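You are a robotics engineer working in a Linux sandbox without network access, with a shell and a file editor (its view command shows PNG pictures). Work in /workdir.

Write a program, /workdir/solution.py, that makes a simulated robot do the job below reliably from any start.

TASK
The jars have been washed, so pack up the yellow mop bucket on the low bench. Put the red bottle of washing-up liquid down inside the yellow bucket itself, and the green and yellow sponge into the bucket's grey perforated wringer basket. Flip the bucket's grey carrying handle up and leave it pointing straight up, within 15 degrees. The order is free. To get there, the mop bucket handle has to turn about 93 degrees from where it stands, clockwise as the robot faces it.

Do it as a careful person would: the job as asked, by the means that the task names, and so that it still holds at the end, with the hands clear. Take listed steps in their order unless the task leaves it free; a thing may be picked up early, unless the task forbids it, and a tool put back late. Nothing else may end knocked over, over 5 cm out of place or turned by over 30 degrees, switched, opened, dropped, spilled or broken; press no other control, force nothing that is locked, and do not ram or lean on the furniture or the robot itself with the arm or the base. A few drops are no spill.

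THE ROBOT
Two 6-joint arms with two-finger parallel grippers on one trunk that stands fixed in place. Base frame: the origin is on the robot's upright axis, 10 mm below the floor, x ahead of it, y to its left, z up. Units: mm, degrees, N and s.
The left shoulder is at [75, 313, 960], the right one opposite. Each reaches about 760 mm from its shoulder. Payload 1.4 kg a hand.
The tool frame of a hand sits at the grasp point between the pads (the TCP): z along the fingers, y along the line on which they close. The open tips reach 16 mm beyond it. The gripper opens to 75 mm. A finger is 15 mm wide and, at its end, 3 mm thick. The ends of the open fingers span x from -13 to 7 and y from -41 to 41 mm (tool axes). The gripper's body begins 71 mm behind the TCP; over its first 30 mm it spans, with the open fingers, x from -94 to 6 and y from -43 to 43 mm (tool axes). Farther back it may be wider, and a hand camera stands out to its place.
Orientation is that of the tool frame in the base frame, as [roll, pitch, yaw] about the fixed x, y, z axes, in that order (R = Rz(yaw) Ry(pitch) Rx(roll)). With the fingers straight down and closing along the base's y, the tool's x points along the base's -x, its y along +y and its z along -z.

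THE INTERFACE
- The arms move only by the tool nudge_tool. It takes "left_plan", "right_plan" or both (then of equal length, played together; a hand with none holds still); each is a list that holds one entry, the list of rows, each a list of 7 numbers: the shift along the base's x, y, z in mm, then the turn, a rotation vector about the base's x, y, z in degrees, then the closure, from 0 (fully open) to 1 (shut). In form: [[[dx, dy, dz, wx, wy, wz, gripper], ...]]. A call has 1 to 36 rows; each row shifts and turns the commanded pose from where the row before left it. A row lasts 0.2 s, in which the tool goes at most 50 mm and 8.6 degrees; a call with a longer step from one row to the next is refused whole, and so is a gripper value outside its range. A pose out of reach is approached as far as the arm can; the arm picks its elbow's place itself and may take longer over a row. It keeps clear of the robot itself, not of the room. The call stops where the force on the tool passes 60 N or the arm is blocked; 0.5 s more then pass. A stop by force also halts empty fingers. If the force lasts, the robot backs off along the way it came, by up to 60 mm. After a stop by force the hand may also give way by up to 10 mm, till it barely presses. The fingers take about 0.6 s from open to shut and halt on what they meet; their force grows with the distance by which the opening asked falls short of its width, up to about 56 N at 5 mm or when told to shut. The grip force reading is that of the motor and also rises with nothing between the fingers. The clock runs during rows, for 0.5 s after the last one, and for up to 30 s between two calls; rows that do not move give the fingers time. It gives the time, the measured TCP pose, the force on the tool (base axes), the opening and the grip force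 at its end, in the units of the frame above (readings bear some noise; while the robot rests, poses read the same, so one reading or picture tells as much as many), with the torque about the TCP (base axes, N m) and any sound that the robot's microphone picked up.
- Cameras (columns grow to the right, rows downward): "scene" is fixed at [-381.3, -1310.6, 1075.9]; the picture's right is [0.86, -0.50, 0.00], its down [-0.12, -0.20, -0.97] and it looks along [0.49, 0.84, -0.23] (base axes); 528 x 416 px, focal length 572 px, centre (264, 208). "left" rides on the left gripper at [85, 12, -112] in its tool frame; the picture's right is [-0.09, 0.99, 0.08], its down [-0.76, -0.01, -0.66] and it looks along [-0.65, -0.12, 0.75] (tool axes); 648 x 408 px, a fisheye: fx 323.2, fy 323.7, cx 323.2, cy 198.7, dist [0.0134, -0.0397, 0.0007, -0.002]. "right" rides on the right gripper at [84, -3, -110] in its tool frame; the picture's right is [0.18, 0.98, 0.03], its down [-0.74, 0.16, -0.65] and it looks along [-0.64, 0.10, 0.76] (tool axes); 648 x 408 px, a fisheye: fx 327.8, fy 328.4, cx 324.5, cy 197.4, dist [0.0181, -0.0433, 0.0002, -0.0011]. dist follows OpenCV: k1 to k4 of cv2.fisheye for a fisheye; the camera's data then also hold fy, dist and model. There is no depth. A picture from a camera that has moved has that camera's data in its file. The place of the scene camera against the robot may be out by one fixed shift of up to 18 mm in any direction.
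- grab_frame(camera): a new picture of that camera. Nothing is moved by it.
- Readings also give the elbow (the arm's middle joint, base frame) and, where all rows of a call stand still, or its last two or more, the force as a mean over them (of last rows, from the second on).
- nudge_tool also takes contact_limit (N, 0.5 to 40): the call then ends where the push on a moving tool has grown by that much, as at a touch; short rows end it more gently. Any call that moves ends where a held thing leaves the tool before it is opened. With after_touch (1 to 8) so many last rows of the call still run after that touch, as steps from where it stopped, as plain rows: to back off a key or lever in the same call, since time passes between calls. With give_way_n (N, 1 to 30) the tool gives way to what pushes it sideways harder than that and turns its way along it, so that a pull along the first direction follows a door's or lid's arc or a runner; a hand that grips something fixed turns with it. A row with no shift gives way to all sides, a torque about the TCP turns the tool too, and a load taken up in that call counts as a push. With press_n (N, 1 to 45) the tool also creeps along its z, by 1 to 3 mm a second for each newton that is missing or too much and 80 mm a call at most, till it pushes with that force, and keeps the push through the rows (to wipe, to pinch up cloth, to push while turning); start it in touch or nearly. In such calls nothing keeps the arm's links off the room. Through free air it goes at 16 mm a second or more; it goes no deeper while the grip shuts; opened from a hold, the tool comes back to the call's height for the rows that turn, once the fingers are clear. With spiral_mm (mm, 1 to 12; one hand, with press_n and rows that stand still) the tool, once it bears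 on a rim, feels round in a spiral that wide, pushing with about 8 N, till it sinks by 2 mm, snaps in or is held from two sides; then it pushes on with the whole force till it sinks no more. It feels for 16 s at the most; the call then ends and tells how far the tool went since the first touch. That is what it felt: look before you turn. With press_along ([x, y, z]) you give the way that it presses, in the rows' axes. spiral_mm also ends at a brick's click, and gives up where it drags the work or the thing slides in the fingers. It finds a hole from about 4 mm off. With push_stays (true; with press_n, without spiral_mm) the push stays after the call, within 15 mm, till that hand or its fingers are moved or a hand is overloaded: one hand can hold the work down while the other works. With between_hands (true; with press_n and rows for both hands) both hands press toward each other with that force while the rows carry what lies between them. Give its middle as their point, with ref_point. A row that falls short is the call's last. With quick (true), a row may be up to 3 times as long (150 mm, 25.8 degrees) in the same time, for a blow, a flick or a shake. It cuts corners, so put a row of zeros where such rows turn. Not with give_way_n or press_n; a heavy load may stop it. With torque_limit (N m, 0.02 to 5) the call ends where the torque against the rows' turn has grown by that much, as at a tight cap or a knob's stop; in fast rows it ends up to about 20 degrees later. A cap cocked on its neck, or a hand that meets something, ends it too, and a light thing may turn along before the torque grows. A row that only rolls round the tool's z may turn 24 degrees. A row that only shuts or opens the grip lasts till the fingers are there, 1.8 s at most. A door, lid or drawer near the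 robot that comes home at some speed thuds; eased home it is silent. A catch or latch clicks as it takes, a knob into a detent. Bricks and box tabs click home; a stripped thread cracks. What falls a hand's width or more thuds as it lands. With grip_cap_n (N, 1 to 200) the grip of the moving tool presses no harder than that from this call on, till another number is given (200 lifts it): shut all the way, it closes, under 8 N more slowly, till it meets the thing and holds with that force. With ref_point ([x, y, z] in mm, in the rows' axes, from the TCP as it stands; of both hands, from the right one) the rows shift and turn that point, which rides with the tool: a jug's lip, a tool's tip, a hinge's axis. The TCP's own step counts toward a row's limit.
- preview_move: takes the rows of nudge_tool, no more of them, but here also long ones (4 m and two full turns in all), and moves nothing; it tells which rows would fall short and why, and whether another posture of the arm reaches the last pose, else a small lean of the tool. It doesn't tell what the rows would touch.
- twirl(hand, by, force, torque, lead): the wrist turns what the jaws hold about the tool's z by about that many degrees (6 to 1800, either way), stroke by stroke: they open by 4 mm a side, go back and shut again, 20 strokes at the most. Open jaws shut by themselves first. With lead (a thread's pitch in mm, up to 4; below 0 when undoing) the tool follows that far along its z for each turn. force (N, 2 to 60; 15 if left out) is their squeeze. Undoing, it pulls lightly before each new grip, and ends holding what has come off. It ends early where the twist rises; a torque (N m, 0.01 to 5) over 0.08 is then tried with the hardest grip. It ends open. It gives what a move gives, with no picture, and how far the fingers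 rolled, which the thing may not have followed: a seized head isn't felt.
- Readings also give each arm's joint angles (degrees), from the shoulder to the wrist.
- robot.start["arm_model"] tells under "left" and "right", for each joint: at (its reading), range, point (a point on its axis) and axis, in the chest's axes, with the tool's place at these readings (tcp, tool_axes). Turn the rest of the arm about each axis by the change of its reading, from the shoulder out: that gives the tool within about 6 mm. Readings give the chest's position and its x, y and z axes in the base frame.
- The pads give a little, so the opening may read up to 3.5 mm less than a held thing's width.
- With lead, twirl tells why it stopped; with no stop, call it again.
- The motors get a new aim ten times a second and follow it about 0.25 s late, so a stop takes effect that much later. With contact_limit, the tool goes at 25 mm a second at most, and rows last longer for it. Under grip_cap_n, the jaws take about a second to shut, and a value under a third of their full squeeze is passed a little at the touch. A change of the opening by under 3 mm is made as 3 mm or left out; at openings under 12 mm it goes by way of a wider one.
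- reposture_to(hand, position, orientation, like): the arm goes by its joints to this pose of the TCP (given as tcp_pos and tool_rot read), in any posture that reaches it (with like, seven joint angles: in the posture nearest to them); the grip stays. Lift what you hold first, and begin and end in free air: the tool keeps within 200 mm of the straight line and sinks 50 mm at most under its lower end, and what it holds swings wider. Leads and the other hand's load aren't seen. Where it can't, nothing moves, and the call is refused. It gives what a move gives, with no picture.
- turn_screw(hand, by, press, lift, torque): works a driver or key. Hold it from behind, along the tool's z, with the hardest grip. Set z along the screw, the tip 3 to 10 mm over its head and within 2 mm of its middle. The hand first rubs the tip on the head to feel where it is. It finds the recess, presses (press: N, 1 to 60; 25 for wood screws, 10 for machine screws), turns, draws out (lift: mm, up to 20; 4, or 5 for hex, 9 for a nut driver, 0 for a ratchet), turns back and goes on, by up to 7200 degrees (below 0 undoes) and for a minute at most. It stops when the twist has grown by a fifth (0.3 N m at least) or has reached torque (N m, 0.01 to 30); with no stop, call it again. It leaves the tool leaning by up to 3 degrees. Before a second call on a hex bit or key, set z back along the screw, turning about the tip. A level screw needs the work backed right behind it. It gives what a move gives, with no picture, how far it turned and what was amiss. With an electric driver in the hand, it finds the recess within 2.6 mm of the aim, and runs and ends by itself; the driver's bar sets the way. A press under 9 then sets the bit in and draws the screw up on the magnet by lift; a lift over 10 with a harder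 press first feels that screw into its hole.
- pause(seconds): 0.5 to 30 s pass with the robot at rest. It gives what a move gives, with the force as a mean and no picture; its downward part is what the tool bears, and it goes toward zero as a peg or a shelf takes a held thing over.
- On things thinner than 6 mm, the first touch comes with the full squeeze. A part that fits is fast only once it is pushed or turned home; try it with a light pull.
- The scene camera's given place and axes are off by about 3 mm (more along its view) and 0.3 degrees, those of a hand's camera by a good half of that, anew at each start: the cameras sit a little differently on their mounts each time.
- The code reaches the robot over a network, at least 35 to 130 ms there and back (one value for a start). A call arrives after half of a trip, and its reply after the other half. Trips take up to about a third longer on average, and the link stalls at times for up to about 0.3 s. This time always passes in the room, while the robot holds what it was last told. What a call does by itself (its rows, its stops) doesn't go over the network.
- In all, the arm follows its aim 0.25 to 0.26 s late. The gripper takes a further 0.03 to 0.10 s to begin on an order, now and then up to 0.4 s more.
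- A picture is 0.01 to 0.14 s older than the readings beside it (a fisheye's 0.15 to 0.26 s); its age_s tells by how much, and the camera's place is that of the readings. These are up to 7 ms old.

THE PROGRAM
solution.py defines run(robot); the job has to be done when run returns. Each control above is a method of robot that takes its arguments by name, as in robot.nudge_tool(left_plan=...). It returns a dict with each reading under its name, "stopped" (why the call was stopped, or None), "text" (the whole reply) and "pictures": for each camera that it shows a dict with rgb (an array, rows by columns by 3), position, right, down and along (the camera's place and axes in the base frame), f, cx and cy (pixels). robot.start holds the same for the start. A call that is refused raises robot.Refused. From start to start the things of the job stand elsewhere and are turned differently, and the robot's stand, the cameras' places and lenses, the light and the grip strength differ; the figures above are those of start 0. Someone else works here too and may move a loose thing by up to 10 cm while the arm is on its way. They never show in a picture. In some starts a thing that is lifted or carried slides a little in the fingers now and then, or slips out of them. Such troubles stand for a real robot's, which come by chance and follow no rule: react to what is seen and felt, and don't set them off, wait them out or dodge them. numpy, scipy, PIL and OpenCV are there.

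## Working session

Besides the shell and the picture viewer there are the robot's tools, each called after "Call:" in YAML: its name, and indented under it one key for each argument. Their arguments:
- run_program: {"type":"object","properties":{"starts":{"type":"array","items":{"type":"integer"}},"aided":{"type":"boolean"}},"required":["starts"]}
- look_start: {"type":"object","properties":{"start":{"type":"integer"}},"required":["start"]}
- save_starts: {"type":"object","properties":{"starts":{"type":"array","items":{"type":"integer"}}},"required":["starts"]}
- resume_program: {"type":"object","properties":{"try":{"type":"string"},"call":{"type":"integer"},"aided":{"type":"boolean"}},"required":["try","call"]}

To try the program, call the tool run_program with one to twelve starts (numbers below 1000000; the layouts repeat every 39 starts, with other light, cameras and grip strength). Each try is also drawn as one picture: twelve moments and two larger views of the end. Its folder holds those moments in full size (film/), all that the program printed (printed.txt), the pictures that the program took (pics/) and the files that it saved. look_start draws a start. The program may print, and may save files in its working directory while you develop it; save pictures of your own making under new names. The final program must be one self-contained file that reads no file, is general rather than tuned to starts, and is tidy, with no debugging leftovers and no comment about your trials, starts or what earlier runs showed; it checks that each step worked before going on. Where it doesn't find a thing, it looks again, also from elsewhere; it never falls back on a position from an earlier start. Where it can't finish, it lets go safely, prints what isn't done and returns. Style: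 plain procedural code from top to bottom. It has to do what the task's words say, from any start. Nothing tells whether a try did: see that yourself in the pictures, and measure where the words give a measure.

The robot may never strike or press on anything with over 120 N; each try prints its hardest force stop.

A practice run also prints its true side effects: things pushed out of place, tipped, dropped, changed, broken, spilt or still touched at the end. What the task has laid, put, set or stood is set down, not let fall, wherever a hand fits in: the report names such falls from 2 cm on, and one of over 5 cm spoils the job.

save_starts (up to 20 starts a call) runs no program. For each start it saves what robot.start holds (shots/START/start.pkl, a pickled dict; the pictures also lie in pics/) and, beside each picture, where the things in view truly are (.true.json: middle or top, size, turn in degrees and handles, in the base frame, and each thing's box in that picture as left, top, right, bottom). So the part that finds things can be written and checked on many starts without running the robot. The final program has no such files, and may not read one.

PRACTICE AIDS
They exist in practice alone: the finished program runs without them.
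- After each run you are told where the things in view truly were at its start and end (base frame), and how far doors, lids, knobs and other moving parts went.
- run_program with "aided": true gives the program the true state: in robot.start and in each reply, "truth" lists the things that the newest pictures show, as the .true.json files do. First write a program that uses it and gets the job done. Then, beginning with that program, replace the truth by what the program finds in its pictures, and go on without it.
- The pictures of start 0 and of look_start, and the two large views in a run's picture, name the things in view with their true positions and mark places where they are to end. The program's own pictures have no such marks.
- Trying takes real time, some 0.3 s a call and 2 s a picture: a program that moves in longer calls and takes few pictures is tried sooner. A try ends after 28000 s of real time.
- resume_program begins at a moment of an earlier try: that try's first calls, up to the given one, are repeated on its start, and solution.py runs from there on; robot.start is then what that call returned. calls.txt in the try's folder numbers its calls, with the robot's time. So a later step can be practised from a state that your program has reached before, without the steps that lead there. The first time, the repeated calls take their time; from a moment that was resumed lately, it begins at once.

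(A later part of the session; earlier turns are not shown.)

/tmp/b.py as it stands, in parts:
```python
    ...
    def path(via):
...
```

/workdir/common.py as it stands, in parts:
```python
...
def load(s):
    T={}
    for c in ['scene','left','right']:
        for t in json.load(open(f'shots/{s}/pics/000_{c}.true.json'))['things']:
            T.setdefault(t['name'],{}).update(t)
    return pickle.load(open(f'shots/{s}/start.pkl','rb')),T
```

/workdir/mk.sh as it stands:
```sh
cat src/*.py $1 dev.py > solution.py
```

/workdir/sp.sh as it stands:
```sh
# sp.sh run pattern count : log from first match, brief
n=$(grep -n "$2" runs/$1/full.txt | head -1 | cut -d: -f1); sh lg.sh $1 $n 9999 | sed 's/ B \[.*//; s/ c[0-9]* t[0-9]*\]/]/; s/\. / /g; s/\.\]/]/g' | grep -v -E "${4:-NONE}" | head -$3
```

```bash
cd /workdir && cat dev.py; cat mont.py; cat src/b_cam.py | sed -n 1,125p; grep -n "def spot_handle" -A32 src/*.py | cut -d- -f3- | cut -c1-130
```

```text
# ================= DEV wrapper
import pickle as _pk, traceback as _tb, time as _time, copy as _copy, sys as _sys
class _Spy:
    def __init__(s, robot):
        s.r=robot; s.start=robot.start; s.Refused=robot.Refused; s.log=[]; s.calls=[]; s.last=dict(robot.start); s.truth={}; s.w=None
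        s.note(robot.start)
        for c,p in robot.start['pictures'].items(): s.pic(c,p)
    def note(s,r):
        for t in r.get('truth') or []: s.truth.setdefault(t['name'],{}).update(t)
    def pic(s,c,p):
        st=[f.name for f in _tb.extract_stack() if f.name not in('call','wrapped','pic','grab','look','run','attempt','<module>') and not f.name.startswith('_run')]
        s.log.append(dict(tag=f"c{len(s.calls)} {'/'.join(st[-2:])}",cam=c,pic=p,truth=_copy.deepcopy(s.truth),w=s.w and _copy.deepcopy({k:v for k,v in s.w.items() if k!='read'}),read={k:v for k,v in s.last.items() if k not in('pictures','truth','text')}))
    def __getattr__(s,name):
        def call(**kw):
            r=getattr(s.r,name)(**kw); s.last.update(r); s.note(r)
            s.calls.append((name,kw,{k:v for k,v in r.items() if k!='pictures'}))
            if name=='grab_frame': s.pic(kw['camera'],r['pictures'][kw['camera']])
            else:
                x=[l for l in r['text'].splitlines() if not l.startswith(('t:','left_','right_','chest','left joints allow','right joints allow','stops so far','stopped','hardest'))]
                if x: print('!',len(s.calls)-1,' / '.join(x))
            return r
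        return call
def _tt(n):
    t=SPY.truth.get({'bottle':'washing-up liquid'}.get(n,n))
    if not t: return np.zeros(3),0,0
    if n=='bottle': return np.array(t['centre']),t['yaw'],t['tilt']
    c=np.array(t['corners'])[:,:2];d=max([c[1]-c[0],c[2]-c[1]],key=np.linalg.norm)
    return np.array(t['centre']),atan2(d[1],d[0]),t['top_z']-t['centre'][2]
def _e(n,P):
    if P is None: return 'None'
    c,y,t=_tt(n); return f"{P[:3,3]-c} dyaw {(atan2(P[1,0],P[0,0])-y+90)%180-90:.0f} tilt {np.degrees(np.arccos(np.clip(P[2,2],-1,1))):.0f}/{t}"
def _B(w):
    hd=SPY.truth.get('mop bucket handle')
    return f"B {w['state'][:3]-hd['pivot']+246*UP} {hd['pivot'][:2]} {hd['now']}" if hd else f"B {w['state'][:4]}"
def _h(w,h): return f"{h[0]} lag {lag(w,h)} w {w['read'][h+'_width']} {w['read'][h+'_grasp_force']}"
def _P(*a): print(f"[{len(SPY.log)-1} c{len(SPY.calls)} t{SPY.last['t']:.0f}]",*a)
def _hook(name,after,before=None):
    f=globals()[name]
    def wrapped(*a,**k):
        if before: before(*a,**k)
        r=f(*a,**k)
        if after: after(r,*a,**k)
        return r
    globals()[name]=wrapped
_M={}
_hook('make_view',lambda r,w,*a:setattr(SPY,'w',w))
_hook('fit_thing',lambda r,*a:_M.update(m=round(r[1],2)))
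_hook('optimise',lambda r,*a:_M.update(p=r[0],c=round(r[1],1)))
_hook('spot_thing',lambda r,w,v,n:_P('spot',n,v['camera'],_e(n,r),_M.get('m'),_B(w)))
_hook('refit_thing',lambda r,w,v,n,*a:_P('refit',n,r,_M.get('m'),'was',_e(n,w[n]),_B(w)))
_hook('spot_jar',lambda r,*a:_P('jar',r,SPY.truth.get('jar lid',{}).get('centre')))
_hook('search_bucket',lambda r,w,v:print('SEARCH' if len(SPY.log)>3 else 'search',len(SPY.log)-1,r,w['state'][:4]-_M['s'],_B(w)),lambda w,v:_M.update(s=w['state'][:4].copy()))
_hook('plan_grasp',lambda r,w,h,n:_P('plan',n,h,np.round(r[1:],1),'q',joints_for(w,h,r[0])[0].round(),'held',(inv(r[0])@w[n])[:3,3].round()))
_hook('plan_place',lambda r,w,h,n:_P('place',round(r[1],1),_M['p'],_h(w,h),f"W {w[h]['weight']:.1f}",_e(n,tool_pose(w,h)@w['held'])))
_hook('plan_push',lambda r,w,h,s,d,*a,**k:_P('push',h,carry(inv(bucket_pose(w['state'])),s[None])[0].round(),round(r[0]),_M['p'].round(1)))
_hook('plan_wipe',lambda r,w,h,s:_P('wipe',h,round(r[0]),_M['p'].round(),round(span(h,_tt('sponge')[0]))))
_hook('plan_drag',lambda r,w,h,s:_P('push',h,'[drag]',round(r[0]),_M['p'].round()))
_hook('spot_bottle_in_basket',lambda r,w,v:_P('inbasket',round(r[1],2),_M['p'].round(),_e('bottle',r[0])))
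_hook('check_hold',lambda r,rb,w:w['holding'][1]=='bottle' and _P('slid',r,_h(w,w['holding'][0])))
_hook('plan_hoist',lambda r,w,h,m:_P('standup',h,round(r[0]),_M['p'].round(),round(span(h,r[1][0,:3,3]))))
_hook('spot_swivel',lambda r,w,v:_P('swivel',_M['p'],_M['m'],_e('bottle',tool_pose(w,v['camera'])@r)))
_hook('plan_handle',lambda r,w,h:_P('plan_handle',h,round(r[0],1),r[1].round()))
_hook('spot_handle',lambda r,w,v:print('handle',np.round(r),_B(w)))
_hook('is_packed',lambda r,rb,w,n:_M.pop('ip') and _P('packed',n,r,carry(inv(bucket_pose(w['state'])),_tt(n)[0][None])[0],_tt(n)[2],_B(w)),lambda rb,w,n:_M.update(ip=n in w['carrier']))
_hook('slide_bucket',lambda r,rb,w,s:print('drawn',s,w['state'][:3]-w['home'],round(w['state'][3]),_B(w)))
def _grip(r,rb,w,h,width,*a):
    fn=_sys._getframe(2).f_code.co_name
    if fn in('take_hold','set_down','stand_up','drag','leave_in'): rb.grab_frame(camera=h); _P('grip',fn,_h(w,h),'S',round(_tt('sponge')[0][2]-w['state'][2]),_tt('sponge')[2],_B(w))
_hook('set_grip',_grip)
_hook('settle',lambda r,rb,w,h:np.linalg.norm(lag(w,h))>5 and _P('  settle',_h(w,h),round(w[h]['weight'],1)))
def _sl(r,rb,w,h,*a):
    fn=_sys._getframe(2).f_code.co_name
    if fn in('move_in','haul'): fn=_sys._getframe(3).f_code.co_name
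    if fn!='slide': _P('  mv',fn,_h(w,h),_e(w['holding'][1],tool_pose(w,h)@w['held']) if w['holding'] else '',_B(w))
_hook('slide',_sl);_hook('follow',lambda r,rb,w,h,*a:_sys._getframe(2).f_code.co_name in('slide','travel','settle') or _P('  fl',_sys._getframe(2).f_code.co_name,_h(w,h),_B(w)))
_run=run
def run(robot):
    global SPY
    np.set_printoptions(precision=1,suppress=True,linewidth=200)
    SPY=_Spy(robot)
    import io,contextlib
    buf=io.StringIO()
    with contextlib.redirect_stdout(buf):
        try: _run(SPY)
        except Exception: print('CRASH',_tb.format_exc()[-900:].replace('\n','\nCRASH '))
    open('full.txt','w').write(buf.getvalue())
    print(*[l[:90] for l in buf.getvalue().splitlines() if l.startswith(('Mishap','CRASH','{','Not','Done','!'))][-12:],sep='\n')
    _pk.dump(SPY.log,open('log.pkl','wb')); _pk.dump(SPY.calls,open('calls.pkl','wb'))
import sys,pickle,numpy as np,cv2
from PIL import Image
def mont(ims,cols,out):
    h=max(i.shape[0] for i in ims);w=max(i.shape[1] for i in ims)
    rows=(len(ims)+cols-1)//cols
    M=np.zeros((rows*h,cols*w,3),np.uint8)
    for k,i in enumerate(ims):
        M[k//cols*h:k//cols*h+i.shape[0],k%cols*w:k%cols*w+i.shape[1]]=i if i.ndim==3 else i[...,None]
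    Image.fromarray(M).save(out)
if __name__=='__main__':
    cam=sys.argv[1];a,b=int(sys.argv[2]),int(sys.argv[3])
    ims=[]
    for s in range(a,b):
        st=pickle.load(open(f'shots/{s}/start.pkl','rb'))
        im=st['pictures'][cam]['rgb'].copy()
        cv2.putText(im,str(s),(10,30),0,1,(255,0,255),2)
        ims.append(im)
    mont(ims,int(sys.argv[4]),sys.argv[5])


# ---------------------------------------------------------------- what is truly where
# One Kalman filter holds the bucket's place and turn, the scene camera's error, and for each arm the errors of
# its six joint readings and a shift. Every picture of the bucket improves all of them.

SLOT = {'bucket': np.arange(0, 4), 'scene': np.arange(4, 10), 'left': np.arange(10, 19), 'right': np.arange(19, 28)}
DRIFT = {'scene': np.zeros(6), 'left': np.r_[[0.12] * 3, [0.3] * 3, [0.7] * 3]}
DRIFT['right'] = DRIFT['left']


def first_covariance():
    """Joint errors turn a hand by degrees, yet they largely cancel in the place of its fingertips."""
    cov = np.diag(np.r_[100, 100, 30, 30, [0.3] * 3, [8] * 3, ([2.5] * 6 + [3] * 3) * 2] ** 2.0)
    q = np.array([0.0, 45, 90, 35, 90, 0])
    lever = (arm_shape('left', q + np.eye(6))[0] - arm_shape('left', q)[0])[:, :3, 3] / [4, 7, 4]
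    for hand in SIDE:
        joints = np.ix_(SLOT[hand][:6], SLOT[hand][:6])
        cov[joints] = np.linalg.inv(np.linalg.inv(cov[joints]) + lever @ lever.T)
    return cov


def bucket_pose(state):
    return shift(state[..., :3]) @ turn(vec(0, 0, state[..., 3]))


def read_pose(w, hand):
    axes = Rotation.from_euler('xyz', w['read'][hand + '_tool_rot'], degrees=True).as_matrix()
    return pose(axes, w['read'][hand + '_tcp_pos'])


def true_pose(state, hand, q):
    """Where the tool truly is when its joints read q."""
    error = state[..., SLOT[hand]]
    return shift(error[..., 6:]) @ arm_shape(hand, q + error[..., :6])[0]


def joints_for(w, hand, T):
    """What the joints have to read for the tool to be truly at T, and the degrees they then have to spare."""
    error = w['state'][SLOT[hand]]
    true = arm_joints(hand, shift(-error[6:]) @ T)
    q = true - error[:6]
    return q, np.minimum(np.minimum(q - JOINT_MIN, JOINT_MAX - q).min(-1), true[..., 2] - JOINT_MIN[2])


def joints_now(w, hand):
    return arm_joints(hand, read_pose(w, hand))


def tool_pose(w, hand):
    return true_pose(w['state'], hand, joints_now(w, hand))


# ---------------------------------------------------------------- pictures

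def project(view, points):
    """Pixels of points given in the camera's frame."""
    r = np.hypot(points[..., 0], points[..., 1]) + 1e-9
    if view.get('model') == 'fisheye':
        t = np.minimum(np.arctan2(r, points[..., 2]), 1.45)
        scale = t * np.polyval([*view['dist'][::-1], 1], t * t) / r
    else:
        scale = 1 / np.maximum(points[..., 2], 1)
    return points[..., :2] * scale[..., None] * [view['f'], view.get('fy', view['f'])] + [view['cx'], view['cy']]


def sight(view, pixels):
    """Directions, in the camera's frame, in which pixels look."""
    xy = (np.asarray(pixels, float) - [view['cx'], view['cy']]) / [view['f'], view.get('fy', view['f'])]
    d = np.linalg.norm(xy, axis=-1) + 1e-9
    if view.get('model') == 'fisheye':
        t = np.linspace(0, 1.45, 400)
        off_axis = np.interp(d, t * np.polyval([*view['dist'][::-1], 1], t * t), t)
        return unit(vec(xy[..., 0], xy[..., 1], d / np.tan(off_axis)))
    return unit(vec(xy[..., 0], xy[..., 1], 1))


def sample(image, pixels, order=1):
    return map_coordinates(image, [pixels[..., 1], pixels[..., 0]], order=order)


def outline(view, solids):
    """The pixels covered by convex solids, each given by points in the camera's frame."""
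    mask = np.zeros(view['rgb'].shape[:2], np.uint8)
    for points in solids:
        cv2.fillConvexPoly(mask, cv2.convexHull(np.round(project(view, points) * 16).astype(np.int32)), 1, 8, 4)
    return mask


def make_view(w, camera, picture):
    """A picture with its camera's data, its colour maps and the part of it that the gripper leaves free."""
    view = dict(picture, camera=camera)
    u, _, v = np.linalg.svd(np.column_stack([picture['right'], picture['down'], picture['along']]))
    view['given'] = pose(u @ v, picture['position'])
    free = np.ones(view['rgb'].shape[:2], np.uint8)
    if camera in SIDE:
        view['joints'] = joints_now(w, camera)
        view['mount'] = w['mount'][camera] = inv(read_pose(w, camera)) @ view['given']
        finger = np.array([[-9, -1, 17], [8, -1, 15], [8, 3, 15], [9, -1, -68], [9, 25, -68], [9, 24, -52],
                           [-96, -1, -68], [-96, -1, -55]]) + [0, w['read'][camera + '_width'] / 2, 0]
        body = vec(*np.meshgrid([-60, 9], np.linspace(-62, 62, 7), [-63, -120])).reshape(-1, 3)
        free -= outline(view, [carry(inv(view['mount']), part) for part in (finger, finger * [1, -1, 1], body)])
        rows, columns = np.indices(free.shape)
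        free[np.hypot(columns - view['cx'], rows - view['cy']) > 1.02 * view['f']] = 0
    view['free'] = cv2.erode(free, np.ones((7, 7), np.uint8), borderValue=0).astype(np.float32)
    r, g, b = cv2.split(cv2.GaussianBlur(view['rgb'].astype(np.float32), (0, 0), 0.6))
    yellow = np.minimum(r, 1.3 * g) - b - 2 * np.maximum(0, g - 1.15 * r) - np.maximum(0, r - 1.5 * g)
    view['yellow'] = np.clip(yellow / (np.maximum(r, g) + 12) / 0.6, 0, 1)
    view['chroma'] = (r ** 1.5 + g ** 1.5) / 2 - b ** 1.5
    r, g, b = cv2.split(cv2.GaussianBlur(view['rgb'].astype(np.float32), (0, 0), 1.0))
    view['bottle'] = (r - np.maximum(g, b)) / (r + 30)
    view['sponge'] = (g - np.maximum(r, 0.35 * r + 0.65 * b)) / (g + 20)
    view['light'] = np.log(r + g + b + 20)
    return view


def camera_pose(state, view):
    if view['camera'] in SIDE:
        return true_pose(state, view['camera'], view['joints']) @ view['mount']
    error = state[..., SLOT['scene']]
    return shift(error[..., 3:]) @ view['given'] @ turn(error[..., :3])
src/f_things.py:251:def spot_handle(w, views):
    """The angle from upright at which a smooth grey bar with two edges shows best, and how clearly."""
    angles, score = np.arange(-93, 93.1, 1.0), 0
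    frames = bucket_pose(w['state']) @ handle_frame(angles)
    line = carry(frames, ring(HANDLE, np.linspace(195, 345, 61)))
    along, up = unit(np.gradient(line, axis=1)), frames[:, None, :3, 2]
    for view in views:
        eye = camera_pose(w['state'], view)
        normal = unit(np.cross(along, line - eye[:3, 3]))
        half = np.hypot(HANDLE_BAR[0] * (normal * np.cross(along, up)).sum(-1), HANDLE_BAR[1] * (normal * up).sum(-1))
        middle, edge = (project(view, carry(inv(eye), line + s * half[..., None] * normal)) for s in (0, 1))
        across, colours = edge - middle, np.log(cv2.GaussianBlur(view['rgb'].astype(np.float32), (0, 0), 0.8) + 10)
        pixels = np.array([middle + s * (across + 3 * unit(across)) for s in (0, -1, 1)])
        inside, *beside = np.stack([sample(channel, pixels) for channel in cv2.split(colours)], -1)
        contrast = np.clip([np.linalg.norm(side - inside, axis=-1) for side in beside], 0, 0.4).mean(0)
        rough = np.clip(np.linalg.norm(np.gradient(inside, axis=1), axis=-1), 0, 0.2)
        merit = contrast - 0.12 - 2 * rough - 0.5 * np.clip(sample(view['yellow'], middle) - 0.4, 0, 1)
        score = score + (merit * sample(view['free'], middle, 0)).sum(1)
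    return angles[score.argmax()], score.max()
```

```bash
cd /workdir && python - <<'E'
import cv2,glob,numpy as np,os
d='runs/106_start7952/pics/'
fs=sorted(glob.glob(d+'*_scene.png'))
fs=[f for f in fs if int(os.path.basename(f)[:3])>=160]
print([os.path.basename(f) for f in fs])
ims=[]
for f in fs:
    im=cv2.imread(f); h,w=im.shape[:2]
    c=cv2.resize(im[110:310,200:400],None,fx=1.3,fy=1.3,interpolation=cv2.INTER_CUBIC)
    cv2.putText(c,os.path.basename(f)[:3],(3,14),0,0.5,(0,0,255),2); ims.append(c)
while len(ims)%6: ims.append(ims[0]*0)
cv2.imwrite('m.png',np.vstack([np.hstack(ims[i:i+6]) for i in range(0,len(ims),6)]))
E
```

```text
['171_scene.png', '172_scene.png', '178_scene.png', '187_scene.png', '188_scene.png', '194_scene.png', '195_scene.png', '208_scene.png', '209_scene.png', '215_scene.png', '216_scene.png', '222_scene.png', '229_scene.png', '230_scene.png', '242_scene.png', '243_scene.png', '249_scene.png', '250_scene.png', '256_scene.png', '263_scene.png', '264_scene.png', '274_scene.png', '275_scene.png', '284_scene.png', '293_scene.png', '298_scene.png']
```

View /workdir/m.png

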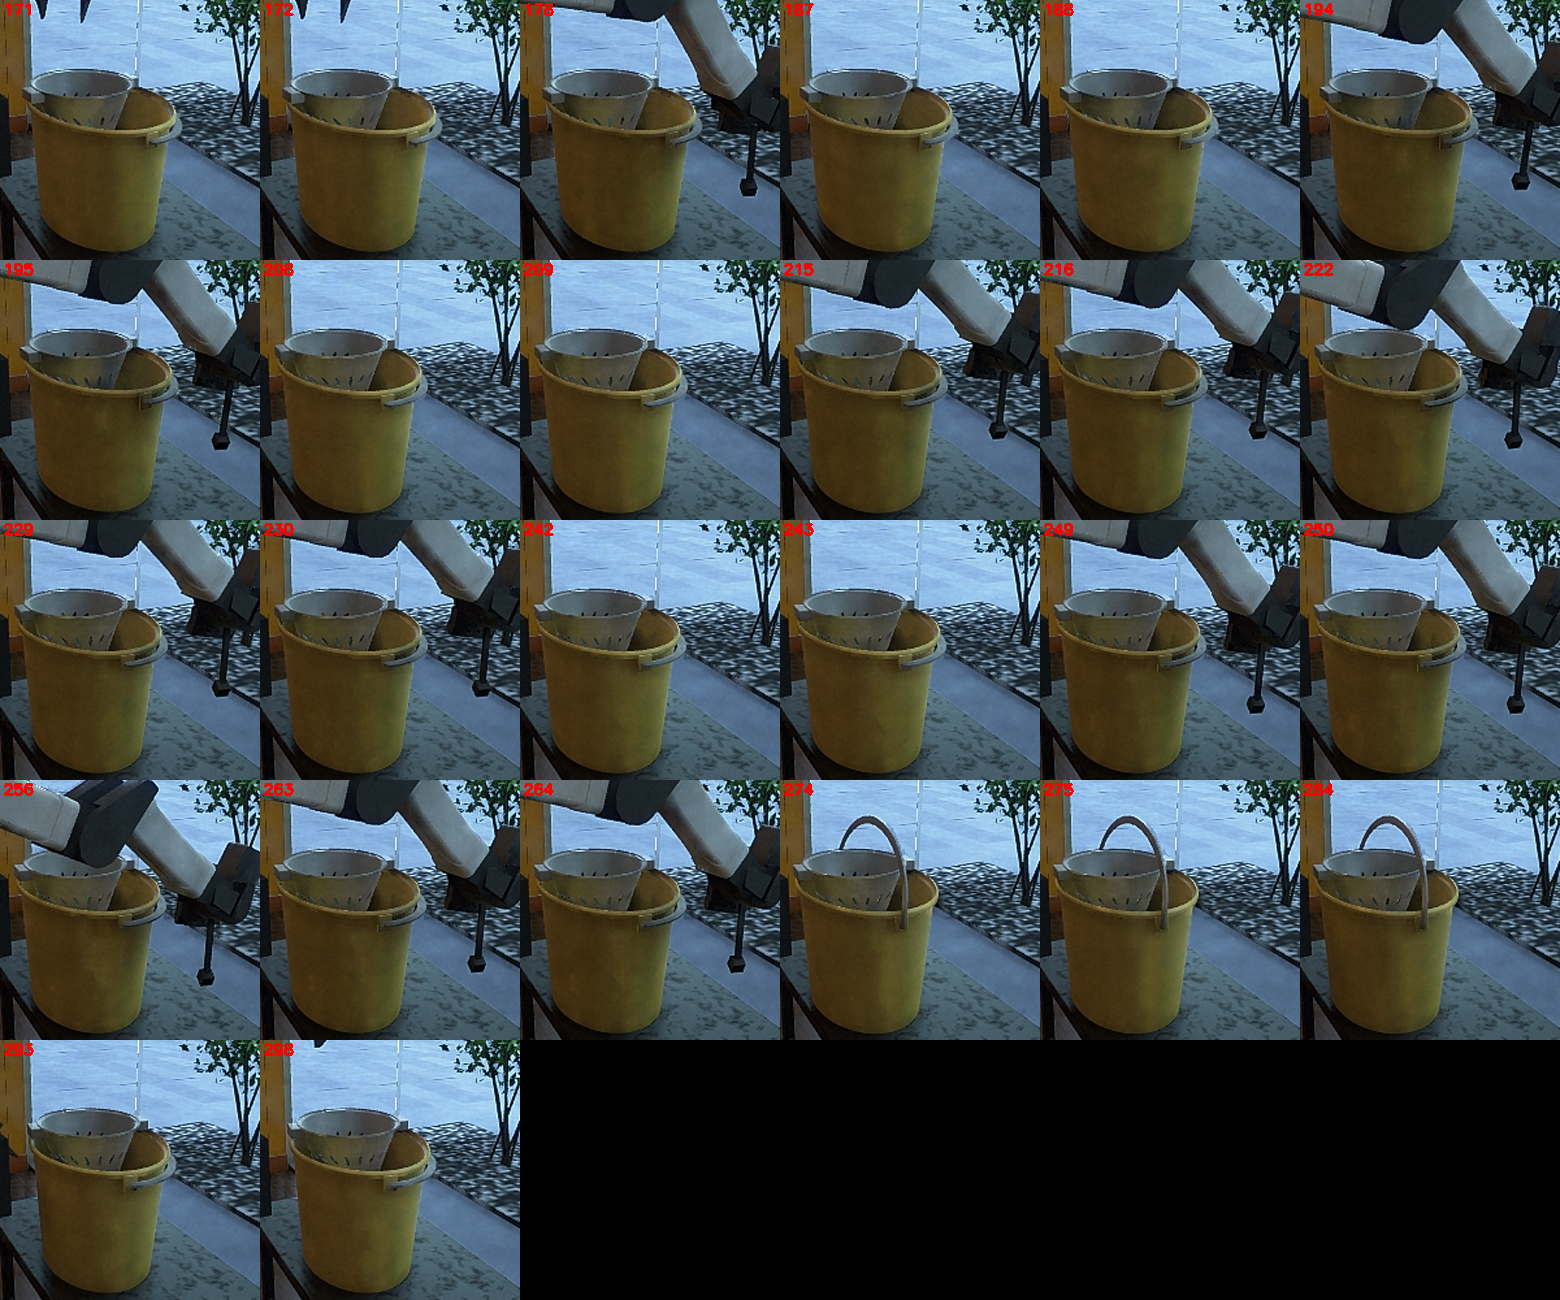

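```bash
cd /workdir && sh mk.sh && cat lg.sh && echo $((7951%39)) $((7952%39))
```

```text
# lg.sh run from to [grep -v pattern]
sed -n "$2,$3p" runs/$1/full.txt | sed 's/  */ /g; s/\[ /[/g; s/ \]/]/g; s/\.0\b//g' | cut -c1-160
34 35
```

Call:
run_program:
  starts: [7951,7952]
  aided: true

```text
start 7951: the program ran to its end; ended at 420 s after 196 calls; force stops 0; side effects: none; picture: runs/107_start7951/film.png
truly, at the start (base frame, mm): washing-up liquid middle [365.0, 397.0, 502.0], turned -98.0 degrees; mop bucket top [530.0, -11.0, 394.0], turned 74.0 degrees; sponge middle [472.0, -170.0, 406.0]; mop bucket top [571.0, 138.0, 547.0], turned 74.0 degrees; mop bucket handle middle [643.0, 50.0, 631.0], turned to 93.0 degrees (shut 93.0, open -93.0); jar lid middle [499.0, -450.0, 807.0], turned -83.0 degrees
truly, at the end (base frame, mm): washing-up liquid middle [531.0, -36.0, 506.0], turned -84.0 degrees; sponge middle [562.0, 127.0, 563.0]; mop bucket top [562.0, 132.0, 547.0], turned 88.0 degrees; mop bucket handle middle [568.0, 67.0, 728.0], turned to 4.9 degrees (shut 93.0, open -93.0); jar lid middle [499.0, -450.0, 807.0], turned -83.0 degrees
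truly, parts that move: mop bucket handle turns from 93 (shut) to -93 (open) degrees: 93 at the start, 4.9 to 93 on the way, 4.9 at the end
Done: the bucket is packed and its handle is up.

start 7952: the program ran to its end; ended at 728 s after 305 calls; force stops 0; side effects: sponge was let fall 3 cm into its place; picture: runs/107_start7952/film.png
truly, at the start (base frame, mm): washing-up liquid middle [478.0, 335.0, 499.0], turned -55.0 degrees; sponge middle [447.0, -293.0, 403.0]; mop bucket top [556.0, 137.0, 544.0], turned 89.0 degrees; mop bucket handle middle [648.0, 71.0, 628.0], turned to 93.0 degrees (shut 93.0, open -93.0)
truly, at the end (base frame, mm): washing-up liquid middle [496.0, -17.0, 503.0], turned -73.0 degrees; sponge middle [587.0, 130.0, 560.0]; mop bucket top [583.0, 124.0, 544.0], turned 63.0 degrees; mop bucket handle middle [553.0, 67.0, 726.0], turned to -0.5 degrees (shut 93.0, open -93.0); jar lid middle [587.0, -606.0, 804.0], turned -131.0 degrees
truly, parts that move: mop bucket handle turns from 93 (shut) to -93 (open) degrees: 93 at the start, -0.5 to 93 on the way, -0.5 at the end
Done: the bucket is packed and its handle is up.
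```

```bash
cd /workdir && sh sp.sh 107_start7952 "plan_handle" 90; echo ======; sh sp.sh 107_start7951 "jar" 200 "mv |slid|settle|fl " | head -60
```

```text
[49] plan_handle left 14.7 [62 -54 72 14 -6 -8 -1]
[49] plan_handle right 8.6 [-58 45 71 -5 -0 -0 -0]
[52] mv swing_handle r lag [-0.7 -0.2 0.2] w 0 40.1
[52] fl swing_handle r lag [7.5 -4.6 2.5] w 0 40.3
[52] fl swing_handle r lag [1.5 0.7 0.4] w 0 40.1
handle [84 4]
[55] plan_handle left 14 [62 -56 72 10 -5 -8 5]
[55] plan_handle right 8.2 [-57 47 70 -3 1 -0 -0]
[59] mv swing_handle r lag [0.6 -1.8 -0.5] w 0 43.9
[59] fl swing_handle r lag [8.9 -3.5 4.5] w 0 43.5
[59] fl swing_handle r lag [0.7 -0.1 -2.5] w 0 44.3
handle [84 3]
[62] plan_handle left 14.1 [62 -57 72 11 -5 -9 6]
[62] plan_handle right 7.9 [-56 47 72 -4 1 -1 -2]
[66] mv swing_handle r lag [0.6 -0.1 0.2] w 0 40.3
[66] fl swing_handle r lag [5.1 -3 3] w 0 40.1
[66] fl swing_handle r lag [0.1 -0.6 -0.9] w 0 40.6
handle [84 3]
[69] plan_handle left 15.4 [62 -57 72 12 -5 -11 6]
[69] plan_handle right 7.4 [-54 48 70 -4 1 0 -1]
[73] mv swing_handle r lag [0.3 -0.6 0.7] w 0 43.7
[73] fl swing_handle r lag [6.9 -3.2 4.3] w 0 43.7
[73] fl swing_handle r lag [2.4 1.1 -1.3] w 0 43.9
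handle [75 1]
[76] plan_handle left 17.8 [62 -59 71 13 -3 -15 -2]
[76] plan_handle right 6.3 [-50 51 73 -7 3 -0 -1]
[80] mv swing_handle r lag [-3.6 0.9 -8.1] w 0 40.8
[80] settle r lag [5.5 -0.6 7.8] w 0 40.8 0
[80] fl swing_handle r lag [2.1 -1.4 -1] w 0 40.4
[80] fl swing_handle r lag [0.3 0.9 -1.9] w 0 41.1
handle [81 4]
[83] plan_handle left 20.7 [62 -59 69 18 -5 -17 8]
[83] plan_handle right 5.4 [-46 51 68 -10 -3 1 -2]
[87] mv swing_handle r lag [0.8 1.6 0.5] w 0 44.3
[87] fl swing_handle r lag [2.6 -0.6 -0.4] w 0 44
[87] fl swing_handle r lag [2.4 1 -0.7] w 0 44.3
handle [78 2]
[90] plan_handle left 25.1 [62 -60 68 22 -6 -20 4]
[90] plan_handle right 4.4 [-41 52 68 -11 1 1 -3]
[94] mv swing_handle r lag [1.3 0 -1.9] w 0 43.4
[94] fl swing_handle r lag [1.9 -0.9 -2] w 0 44
[94] fl swing_handle r lag [1.2 2.6 -1.7] w 0 44.2
handle [81 4]
[97] plan_handle left 29.9 [62 -59 67 27 -8 -21 6]
[97] plan_handle right 3.7 [-38 52 66 -13 -1 0 3]
[101] mv swing_handle r lag [-0.6 -1.7 -0.1] w 0 43.1
[101] fl swing_handle r lag [0.6 -2.1 -1.4] w 0 44
[101] fl swing_handle r lag [-1.2 -0.4 -2.7] w 0 43.2
handle [11 6]
[104] plan_handle left 6 [4 -32 10 80 -0 -4 6]
[104] plan_handle right 0.1 [-3 44 48 5 -2 0 2]
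[107] mv swing_handle r lag [0.8 0.1 3.1] w 0 43.5
[107] fl swing_handle r lag [-0.3 0.1 -3.2] w 0 43.4
[107] fl swing_handle r lag [0.9 -1 -1.2] w 0 43.5
handle [-1 6]
[110] push left [drag] 48 [50 -1 12 45]
[110] push right [drag] 10 [-22 0 -2 45]
[110] push left [14 142 120] 8 [-25.2 60.6 -109.9 11.6 0.1]
[110] push right [14 142 120] 108 [-12.4 40.5 -24.8 4.7 0.2]
[111] push left [12 142 120] 8 [-24.4 59.7 -107.9 11.7 0.1]
[113] mv push l lag [-4.3 0.7 -2.4] w 0 43.5
[113] mv push l lag [0.1 1.3 -1.7] w 0 43.7
[113] mv push l lag [-1 1.7 -0.2] w 0 43.3
[113] mv push l lag [-0.2 1.7 -1.6] w 0 44.7
[113] mv push l lag [-1.8 1.2 -0.6] w 0 44
[113] mv push l lag [-2.7 1 -0.6] w 0 43.5
[113] fl push l lag [-0.2 1.5 0.2] w 0 43.6
drawn [48.4 -18.7 -0] [-0.8 -4.5 1.1] 63
Done: the bucket is packed and its handle is up.
======
[4] jar [512 -474 390.7] [499, -450, 807]
[6] spot bottle left [-11.1 -2.6 4.1] dyaw 4 tilt 0/0 -0.2
[7] jar [472 -450 391.2] [499, -450, 807]
[9] spot sponge right [-3 -3.3 4.7] dyaw 2 tilt 0/16 0.07
handle [75 9]
[11] spot sponge right [-3.4 -1.9 4.4] dyaw 0 tilt 0/16 0.73
[11] plan sponge right [0 16.4] q [16 108 66 -23 79 -19] held [12 -1 -3]
[11] plan sponge right [0 14.6] q [15 107 77 -38 78 -19] held [-7 1 10]
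[11] plan sponge right [0.7 2.7] q [14 109 83 -52 81 -15] held [-18 5 20]
[11] plan sponge right [3.9 0] q [14 113 83 -64 79 -22] held [-16 3 23]
[11] plan sponge right [16.6 0] q [14 111 84 -60 80 -16] held [-17 5 22]
[11] plan sponge right [21.4 3.4] q [18 115 38 19 88 -15] held [-12 2 6]
[11] push left [drag] 2 [-5 0 -0 29]
[11] push right [drag] 0 [0 0 -0 0]
[11] push left [186 -5 120] 11 [-33.9 56.7 -66.3 23 0.2]
[11] push right [186 -5 120] 1286 [-9.5 58.2 -113.3 2 0.4]
[12] push right [drag] 0 [0 0 -0 -0]
[15] grip drag r lag [16.2 2.7 1.6] w 14.1 57.9 S 14 16
[16] grip drag r lag [-0.5 -2.1 -1.6] w 74.6 0 S 14 16
drawn [-15.2 -47.6 -0] [-30 -54.2 -0.4] 82
[20] spot sponge right [-1.8 -3 4] dyaw 1 tilt 0/16 0.65
[20] plan sponge right [3.5 0] q [14 111 82 -58 82 -19] held [-14 4 18]
[21] refit sponge [-3.7 -1.5 1] 0.99 was [-1.8 -3 4] dyaw 1 tilt 0/16
[22] refit sponge [-4.5 -2.4 -0.2] 0.99 was [-5.5 -4.5 5] dyaw 1 tilt 0/16
[23] grip take_hold r lag [0.6 -0.1 0.6] w 51.2 3.8 S 15 17
[23] place 0 [-2 -18.4 6.5 -2 25.5 -17.5 -0.3 -0.1] r lag [2.1 0.6 2.2] w 51.2 3.9 W 0 [-11.4 -6.3 6.3] dyaw -1 tilt 0/17
[32] grip set_down r lag [2.7 1.5 2.9] w 74.2 0.2 S 182 26
[33] grip leave_in r lag [-0.6 -0.9 -1.4] w 49.3 0 S 172 16
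[34] grip leave_in r lag [-1.2 -1.3 -1.9] w 74.2 0 S 172 16
[35] packed sponge True [61.3 0.5 172.1] 16
[36] push left [drag] 1 [4 -0 1 23]
[36] push right [drag] 62 [75 -0 1 45]
[36] push left [-165 66 120] 72 [25.3 37.2 11 3.3 0.2]
[36] push right [-165 66 120] 7 [-2.2 54 64.9 12.2 0.1]
[37] push left [drag] 1 [4 -0 1 23]
[40] grip drag l lag [-5.5 -6.6 0.6] w 26.2 58 S 172 16
[41] grip drag l lag [-3.9 0.4 -6.8] w 75 0.1 S 172 16
drawn [31.2 54.4 0] [4.3 -9.9 0.2] 87
[45] spot bottle left [-7.6 -0.8 5.1] dyaw 2 tilt 0/0 -1.93
[45] plan bottle left [0 0] q [23 60 134 -38 106 39] held [35 0 79]
[46] refit bottle [4.3 1.8 -5.2] 0.96 was [-7.6 -0.8 5.1] dyaw 2 tilt 0/0
[47] refit bottle [2.1 -0.1 -1.6] 0.97 was [-3.3 1 -0.1] dyaw 2 tilt 0/0
[48] grip take_hold l lag [1.8 -1 0.2] w 30.1 57.4 S 172 16
[49] place 0 [-101.8 20.1 31.7 0.1 -0.1 0] l lag [0.8 0.3 1.8] w 30.1 58.1 W 5.1 [0.5 1.6 -1] dyaw 3 tilt 0/1
[62] grip set_down l lag [-0.1 1.5 -1.8] w 43.8 0 S 172 16
[63] grip leave_in l lag [-1.9 0.5 -4.3] w 43.8 0 S 172 16
[64] packed bottle True [-104.5 22.7 115.1] 0
[66] plan_handle left 13.8 [62 -56 74 13 -6 -9 0]
[66] plan_handle right 24.4 [-62 17 27 92 0 -2 0]
handle [5 20]
Done: the bucket is packed and its handle is up.
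```

```bash
cd /workdir && sed -n 1,178p runs/106_start7951/calls.txt | awk '{printf "%s:%s:%s ", $1,$2,substr($4,1,1)}'; ls runs/106_start7951/pics | grep png | tr '\n' ' ' | sed 's/.png//g'
```

```text
1:0.8:r 2:1.6:r 3:3.6:g 4:9.3:n 5:12.3:n 6:12.4:g 7:17.4:n 8:17.5:g 9:26.7:n 10:27.5:n 11:27.6:g 12:37.1:n 13:43.4:n 14:43.5:g 15:49.3:n 16:49.4:g 17:57.5:n 18:58.5:n 19:58.6:g 20:59.5:g 21:67.4:n 22:67.4:g 23:103.0:n 24:103.1:g 25:106.9:n 26:107.0:g 27:107.2:g 28:108.7:n 29:110.3:n 30:111.8:n 31:114.3:n 32:121.1:n 33:123.1:n 34:124.9:n 35:127.1:n 36:128.1:n 37:129.9:n 38:131.7:n 39:131.8:g 40:135.5:n 41:135.6:g 42:135.8:g 43:142.7:n 44:142.8:g 45:150.1:g 46:151.6:n 47:151.7:g 48:158.7:g 49:160.0:n 50:160.1:g 51:167.2:g 52:168.4:n 53:168.5:g 54:176.0:g 55:177.5:n 56:177.6:g 57:183.9:g 58:192.9:n 59:199.8:n 60:199.9:g 61:203.0:n 62:203.1:g 63:203.3:g 64:205.0:n 65:206.0:n 66:207.6:n 67:209.1:n 68:211.7:n 69:216.9:n 70:220.1:n 71:221.9:n 72:224.2:n 73:225.4:n 74:226.4:n 75:228.4:n 76:228.4:g 77:233.4:n 78:233.4:g 79:233.7:g 80:239.4:n 81:239.4:g 82:250.3:n 83:250.4:g 84:252.2:n 85:253.2:n 86:254.2:n 87:255.2:n 88:255.3:g 89:256.7:n 90:259.3:n 91:261.0:n 92:263.4:n 93:264.6:n 94:265.6:n 95:266.6:n 96:266.6:g 97:277.8:n 98:286.0:n 99:287.8:n 100:287.8:g 101:288.0:g 102:288.2:g 103:289.3:n 104:290.3:n 105:290.4:g 106:293.8:n 107:294.8:n 108:295.8:n 109:296.8:n 110:297.8:n 111:297.9:g 112:298.1:g 113:298.3:g 114:298.5:g 115:301.9:n 116:302.9:n 117:303.9:n 118:304.9:n 119:305.9:n 120:306.0:g 121:306.2:g 122:306.4:g 123:308.6:n 124:309.6:n 125:310.6:n 126:311.6:n 127:312.6:n 128:312.6:g 129:312.8:g 130:316.2:n 131:317.6:n 132:318.8:n 133:319.8:n 134:320.7:n 135:324.5:n 136:329.5:n 137:332.6:n 138:334.0:n 139:334.1:g 140:334.3:g 141:334.5:g 142:343.5:n 143:351.0:n 144:351.1:g 145:352.4:n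 146:358.1:n 147:358.1:g 148:358.4:g 149:360.1:n 150:367.9:n 151:371.7:n 152:375.1:n 153:380.5:n 154:382.1:n 155:382.2:g 156:382.4:g 157:382.6:g 158:386.6:n 159:386.7:g 160:388.0:n 161:391.8:n 162:391.9:g 163:392.1:g 164:394.0:n 165:394.9:n 166:396.2:n 167:397.4:n 168:405.2:n 169:407.4:n 170:411.8:n 171:417.3:n 172:418.9:n 173:419.0:g 174:419.2:g 175:419.4:g 176:419.6:g 177:420.7:n 178:427.2:n 000_left 000_right 000_scene 003_scene 007_left 010_left 014_left 019_right 022_right 026_right 027_scene 030_right 033_right 035_right 036_scene 051_scene 053_right 054_scene 056_right 057_scene 059_right 060_scene 062_right 063_scene 065_right 066_scene 068_right 069_scene 073_left 075_left 076_scene 091_scene 093_left 094_scene 096_left 099_left 104_left 113_left 118_left 119_scene 120_scene 123_left 129_left 130_scene 131_scene 132_left 138_left 139_scene 140_left 146_left 147_scene 158_left 159_scene 160_scene 163_right 167_right 168_scene 176_right 177_scene 178_scene 180_right 183_right 184_scene 195_right 196_scene 197_scene 198_scene 
```

```bash
cd /workdir && grep -E "^handle|mv swing" runs/107_start7952/full.txt | sed 's/  */ /g' | cut -c1-150; cat dev_resume.py; cat mkprobe.py | head -40; grep -n "fl swing" runs/107_start7952/full.txt | head -3 | cut -c1-60; python - <<'E'
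import pickle
L=pickle.load(open('/workdir/runs/107_start7952/log.pkl','rb'))
for i in range(47,58): print(i,L[i]['tag'],L[i]['cam'])
print(L[52]['truth']['mop bucket handle'])
E
```

```text
handle [83. 7.] B [ 5.1 -3.4 -3.3] [555.0, 72.0] 93.0
[52 c131 t266] mv swing_handle r lag [-0.7 -0.2 0.2] w 0.0 40.1 B [ 5.8 -3.1 -1.7] [555.0, 72.0] 93.0
handle [84. 4.] B [ 6.6 -3.5 -2.5] [552.0, 74.0] 93.0
[59 c148 t310] mv swing_handle r lag [ 0.6 -1.8 -0.5] w 0.0 43.9 B [ 5.9 -3.4 -2.6] [552.0, 74.0] 93.0
handle [84. 3.] B [ 6.8 -3.9 -2.6] [548.0, 76.0] 93.0
[66 c166 t358] mv swing_handle r lag [ 0.6 -0.1 0.2] w 0.0 40.3 B [ 5.6 -3.4 -2.7] [548.0, 76.0] 93.0
handle [84. 3.] B [ 6.1 -3.2 -2.7] [545.0, 77.0] 93.0
[73 c183 t403] mv swing_handle r lag [ 0.3 -0.6 0.7] w 0.0 43.7 B [ 5.1 -3. -2.7] [545.0, 77.0] 93.0
handle [75. 1.] B [ 5. -1.7 -2.7] [541.0, 78.0] 93.0
[80 c200 t448] mv swing_handle r lag [-3.6 0.9 -8.1] w 0.0 40.8 B [ 4.7 -2.5 -2.7] [541.0, 78.0] 93.0
handle [81. 4.] B [ 4.8 -2.3 -2.7] [527.0, 85.0] 93.0
[87 c220 t495] mv swing_handle r lag [0.8 1.6 0.5] w 0.0 44.3 B [ 4.4 -3.1 -2.7] [527.0, 85.0] 93.0
handle [78. 2.] B [ 3.9 -1.9 -2.7] [522.0, 86.0] 93.0
[94 c237 t542] mv swing_handle r lag [ 1.3 0. -1.9] w 0.0 43.4 B [ 4.3 -3.1 -2.8] [522.0, 86.0] 93.0
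handle [81. 4.] B [ 5. -1.1 -2.8] [512.0, 88.0] 93.0
[101 c255 t590] mv swing_handle r lag [-0.6 -1.7 -0.1] w 0.0 43.1 B [ 4.5 -3. -2.8] [512.0, 88.0] 93.0
handle [11. 6.] B [ 4.8 -1. -2.8] [507.0, 89.0] 9.8
[107 c271 t632] mv swing_handle r lag [0.8 0.1 3.1] w 0.0 43.5 B [ 4.7 -1.5 -2.8] [507.0, 89.0] 9.8
handle [-1. 6.] B [ 4.7 -1.6 -2.8] [507.0, 89.0] -0.5

_M['dropped']=1
_run2=run
def run(robot):
    pics={}
    for c in('scene','left','right'):
        r=robot.grab_frame(camera=c);pics[c]=r['pictures'][c];robot.start.update(r)
    robot.start['pictures']=pics
    _run2(robot)
import pickle,numpy as np,sys
run,close,dx,dz,n=sys.argv[1],int(sys.argv[2]),float(sys.argv[3]),float(sys.argv[4]),int(sys.argv[5])
C=[c for c in pickle.load(open(f'runs/{run}/calls.pkl','rb'))[close:close+14] if c[0]=='nudge_tool']
rows=[np.round(c[1]['left_plan'][0],3).tolist() for c in C]
k=[len(r) for r in rows].index(36)
rows=sum(rows[:k+2],[])
open('solution.py','w').write(open('src/a_head.py').read()+'''
ROWS=%r
DX,DZ,N=%r,%r,%r
def run(robot):
    np.set_printoptions(precision=0, suppress=True)
    last = dict(robot.start)
    def go(rows):
        for i in range(0,len(rows),36): last.update(robot.nudge_tool(left_plan=[rows[i:i+36]]))
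    def where():
        t=[t for t in robot.grab_frame(camera='left')['truth'] if t['name'].startswith('washing')][0]
        return np.array(t['centre']),t['tilt']
    def back(rows): return [[-x for x in r[:6]] + [1] for r in rows[::-1]]
    R = Rotation.from_euler('xyz', last['left_tool_rot'], degrees=True).as_matrix()
    go([[*(R @ [DX, 0, DZ] / 3), 0, 0, 0, 0]] * 3)
    p0=where()[0]
    for i in range(N):
        go([[0] * 6 + [1]]); w0=last['left_width']
        go(ROWS[:14]); a=where()[0]-last['left_tcp_pos']
        go(ROWS[14:]); go(back(ROWS[14:])); b,t=where(); b=b-last['left_tcp_pos']
        print(f"{w0}>{last['left_width']} {b-a} t{t};".replace('. ',' ').replace('.]',']'), end=' ')
        if last['left_width'] < 5: return
        up=a[2]-b[2]
        go([[0,0,up,0,0,0,1]]+back(ROWS[:14])); go([[0]*7]); go([[0,0,-up,0,0,0,0]])
        p,t=where()
        if t>20: return
        go([[*(p-p0),0,0,0,0]]); p0=p
'''%(rows,dx,dz,n))
58:[52 c134 t282]   fl swing_handle r lag [ 7.5 -4.6  2.5] w
59:[52 c135 t286]   fl swing_handle r lag [1.5 0.7 0.4] w 0.
64:[59 c151 t329]   fl swing_handle r lag [ 8.9 -3.5  4.5] w
47 c122 is_packed/inspect right
48 c123 free_hands scene
49 c124 free_hands scene
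50 c126 swing_handle/inspect right
51 c129 check_bucket/bucket_stays right
52 c130 check_bucket/bucket_stays scene
53 c138 raise_handle/inspect right
54 c139 raise_handle scene
55 c140 free_hands scene
56 c142 swing_handle/inspect right
57 c145 check_bucket/bucket_stays right
{'name': 'mop bucket handle', 'centre': [648.0, 71.0, 628.0], 'handles': [[698.0, 70.0, 625.0]], 'moves': 'turns', 'axis': [0.01, 1.0, 0.0], 'pivot': [555.0, 72.0, 633.0], 'now': 93.0, 'shut_open': [93.0, -93.0]}
```

```bash
cd /workdir && cat > mkprobe2.py <<'E'
import pickle,numpy as np,sys
run,first,n=sys.argv[1],int(sys.argv[2]),int(sys.argv[3])
C=pickle.load(open(f'runs/{run}/calls.pkl','rb'))
for i in range(first-3,first+n+1): print(i,C[i][0],[ (k,len(v[0])) for k,v in C[i][1].items() if k.endswith('plan')])
key=[k for k in C[first][1] if k.endswith('plan')][0]
rows=sum([np.round(c[1][key][0],3).tolist() for c in C[first:first+n]],[])
open('solution.py','w').write('''import numpy as np
ROWS=%r
KEY=%r
def run(robot):
    h=KEY[:-5]
    for i in range(0,len(ROWS),6):
        r=robot.nudge_tool(**{KEY:[ROWS[i:i+6]]})
        g=robot.grab_frame(camera=h)
        t=[t for t in g['truth'] if t['name']=='mop bucket handle']
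        print(i+6,r[h+'_tcp_pos'],r[h+'_wrist_force'],t and (t[0]['now'],t[0]['pivot'][:2]))
'''%(rows,key))
E
python mkprobe2.py 107_start7952 131 2
```

```text
128 grab_frame []
129 grab_frame []
130 nudge_tool [('right_plan', 8)]
131 nudge_tool [('right_plan', 36)]
132 nudge_tool [('right_plan', 36)]
133 nudge_tool [('right_plan', 1)]
```

Call:
resume_program:
  try: "107_start7952"
  call: 131
  aided: true

```text
start 7952: the program ran to its end; ended at 288 s after 24 calls; force stops 0; side effects: mop bucket/bail is still touched; sponge was let fall 3 cm into its place; picture: runs/108_start7952/film.png
truly, at the start (base frame, mm): washing-up liquid middle [478.0, 335.0, 499.0], turned -55.0 degrees; sponge middle [447.0, -293.0, 403.0]; mop bucket top [556.0, 137.0, 544.0], turned 89.0 degrees; mop bucket handle middle [648.0, 71.0, 628.0], turned to 93.0 degrees (shut 93.0, open -93.0)
truly, at the end (base frame, mm): washing-up liquid middle [536.0, -26.0, 503.0], turned -48.0 degrees; sponge middle [555.0, 146.0, 560.0]; mop bucket handle middle [581.0, 73.0, 721.0], turned to 18.6 degrees (shut 93.0, open -93.0); mop bucket middle [552.0, 75.0, 532.0], turned 88.0 degrees
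truly, parts that move: mop bucket handle turns from 93 (shut) to -93 (open) degrees: 93 at the start, 18.6 to 93 on the way, 18.6 at the end
6 [654.6, -110.1, 611.1] [-4.6, -1.7, 4.5] (93.0, [555.0, 72.0])
12 [651.7, -106.4, 610.3] [2.8, -0.2, -3.3] (93.0, [555.0, 72.0])
18 [644.7, -97.3, 610.7] [10.7, 1.6, -10.4] (93.0, [555.0, 72.0])
24 [635.8, -90.0, 612.6] [5.4, 0.2, -5.2] (93.0, [555.0, 72.0])
30 [631.7, -90.9, 627.6] [10.7, 0.6, -10.4] (84.8, [553.0, 73.0])
36 [626.5, -91.6, 648.9] [8.7, -0.4, -8.6] (71.4, [553.0, 73.0])
42 [616.5, -92.1, 667.6] [5.2, 0.0, -5.5] (58.4, [552.0, 73.0])
48 [613.3, -89.7, 697.3] [4.2, 0.0, -5.0] (49.3, [552.0, 74.0])
54 [600.5, -89.6, 711.2] [2.7, -0.8, -2.8] (37.6, [552.0, 74.0])
60 [588.3, -89.5, 719.7] [5.0, -0.3, -4.0] (27.6, [552.0, 74.0])
66 [579.0, -88.9, 723.8] [4.7, -1.1, -4.0] (20.9, [552.0, 74.0])
72 [575.6, -88.7, 724.7] [2.5, -1.1, -3.6] (18.6, [552.0, 75.0])
```

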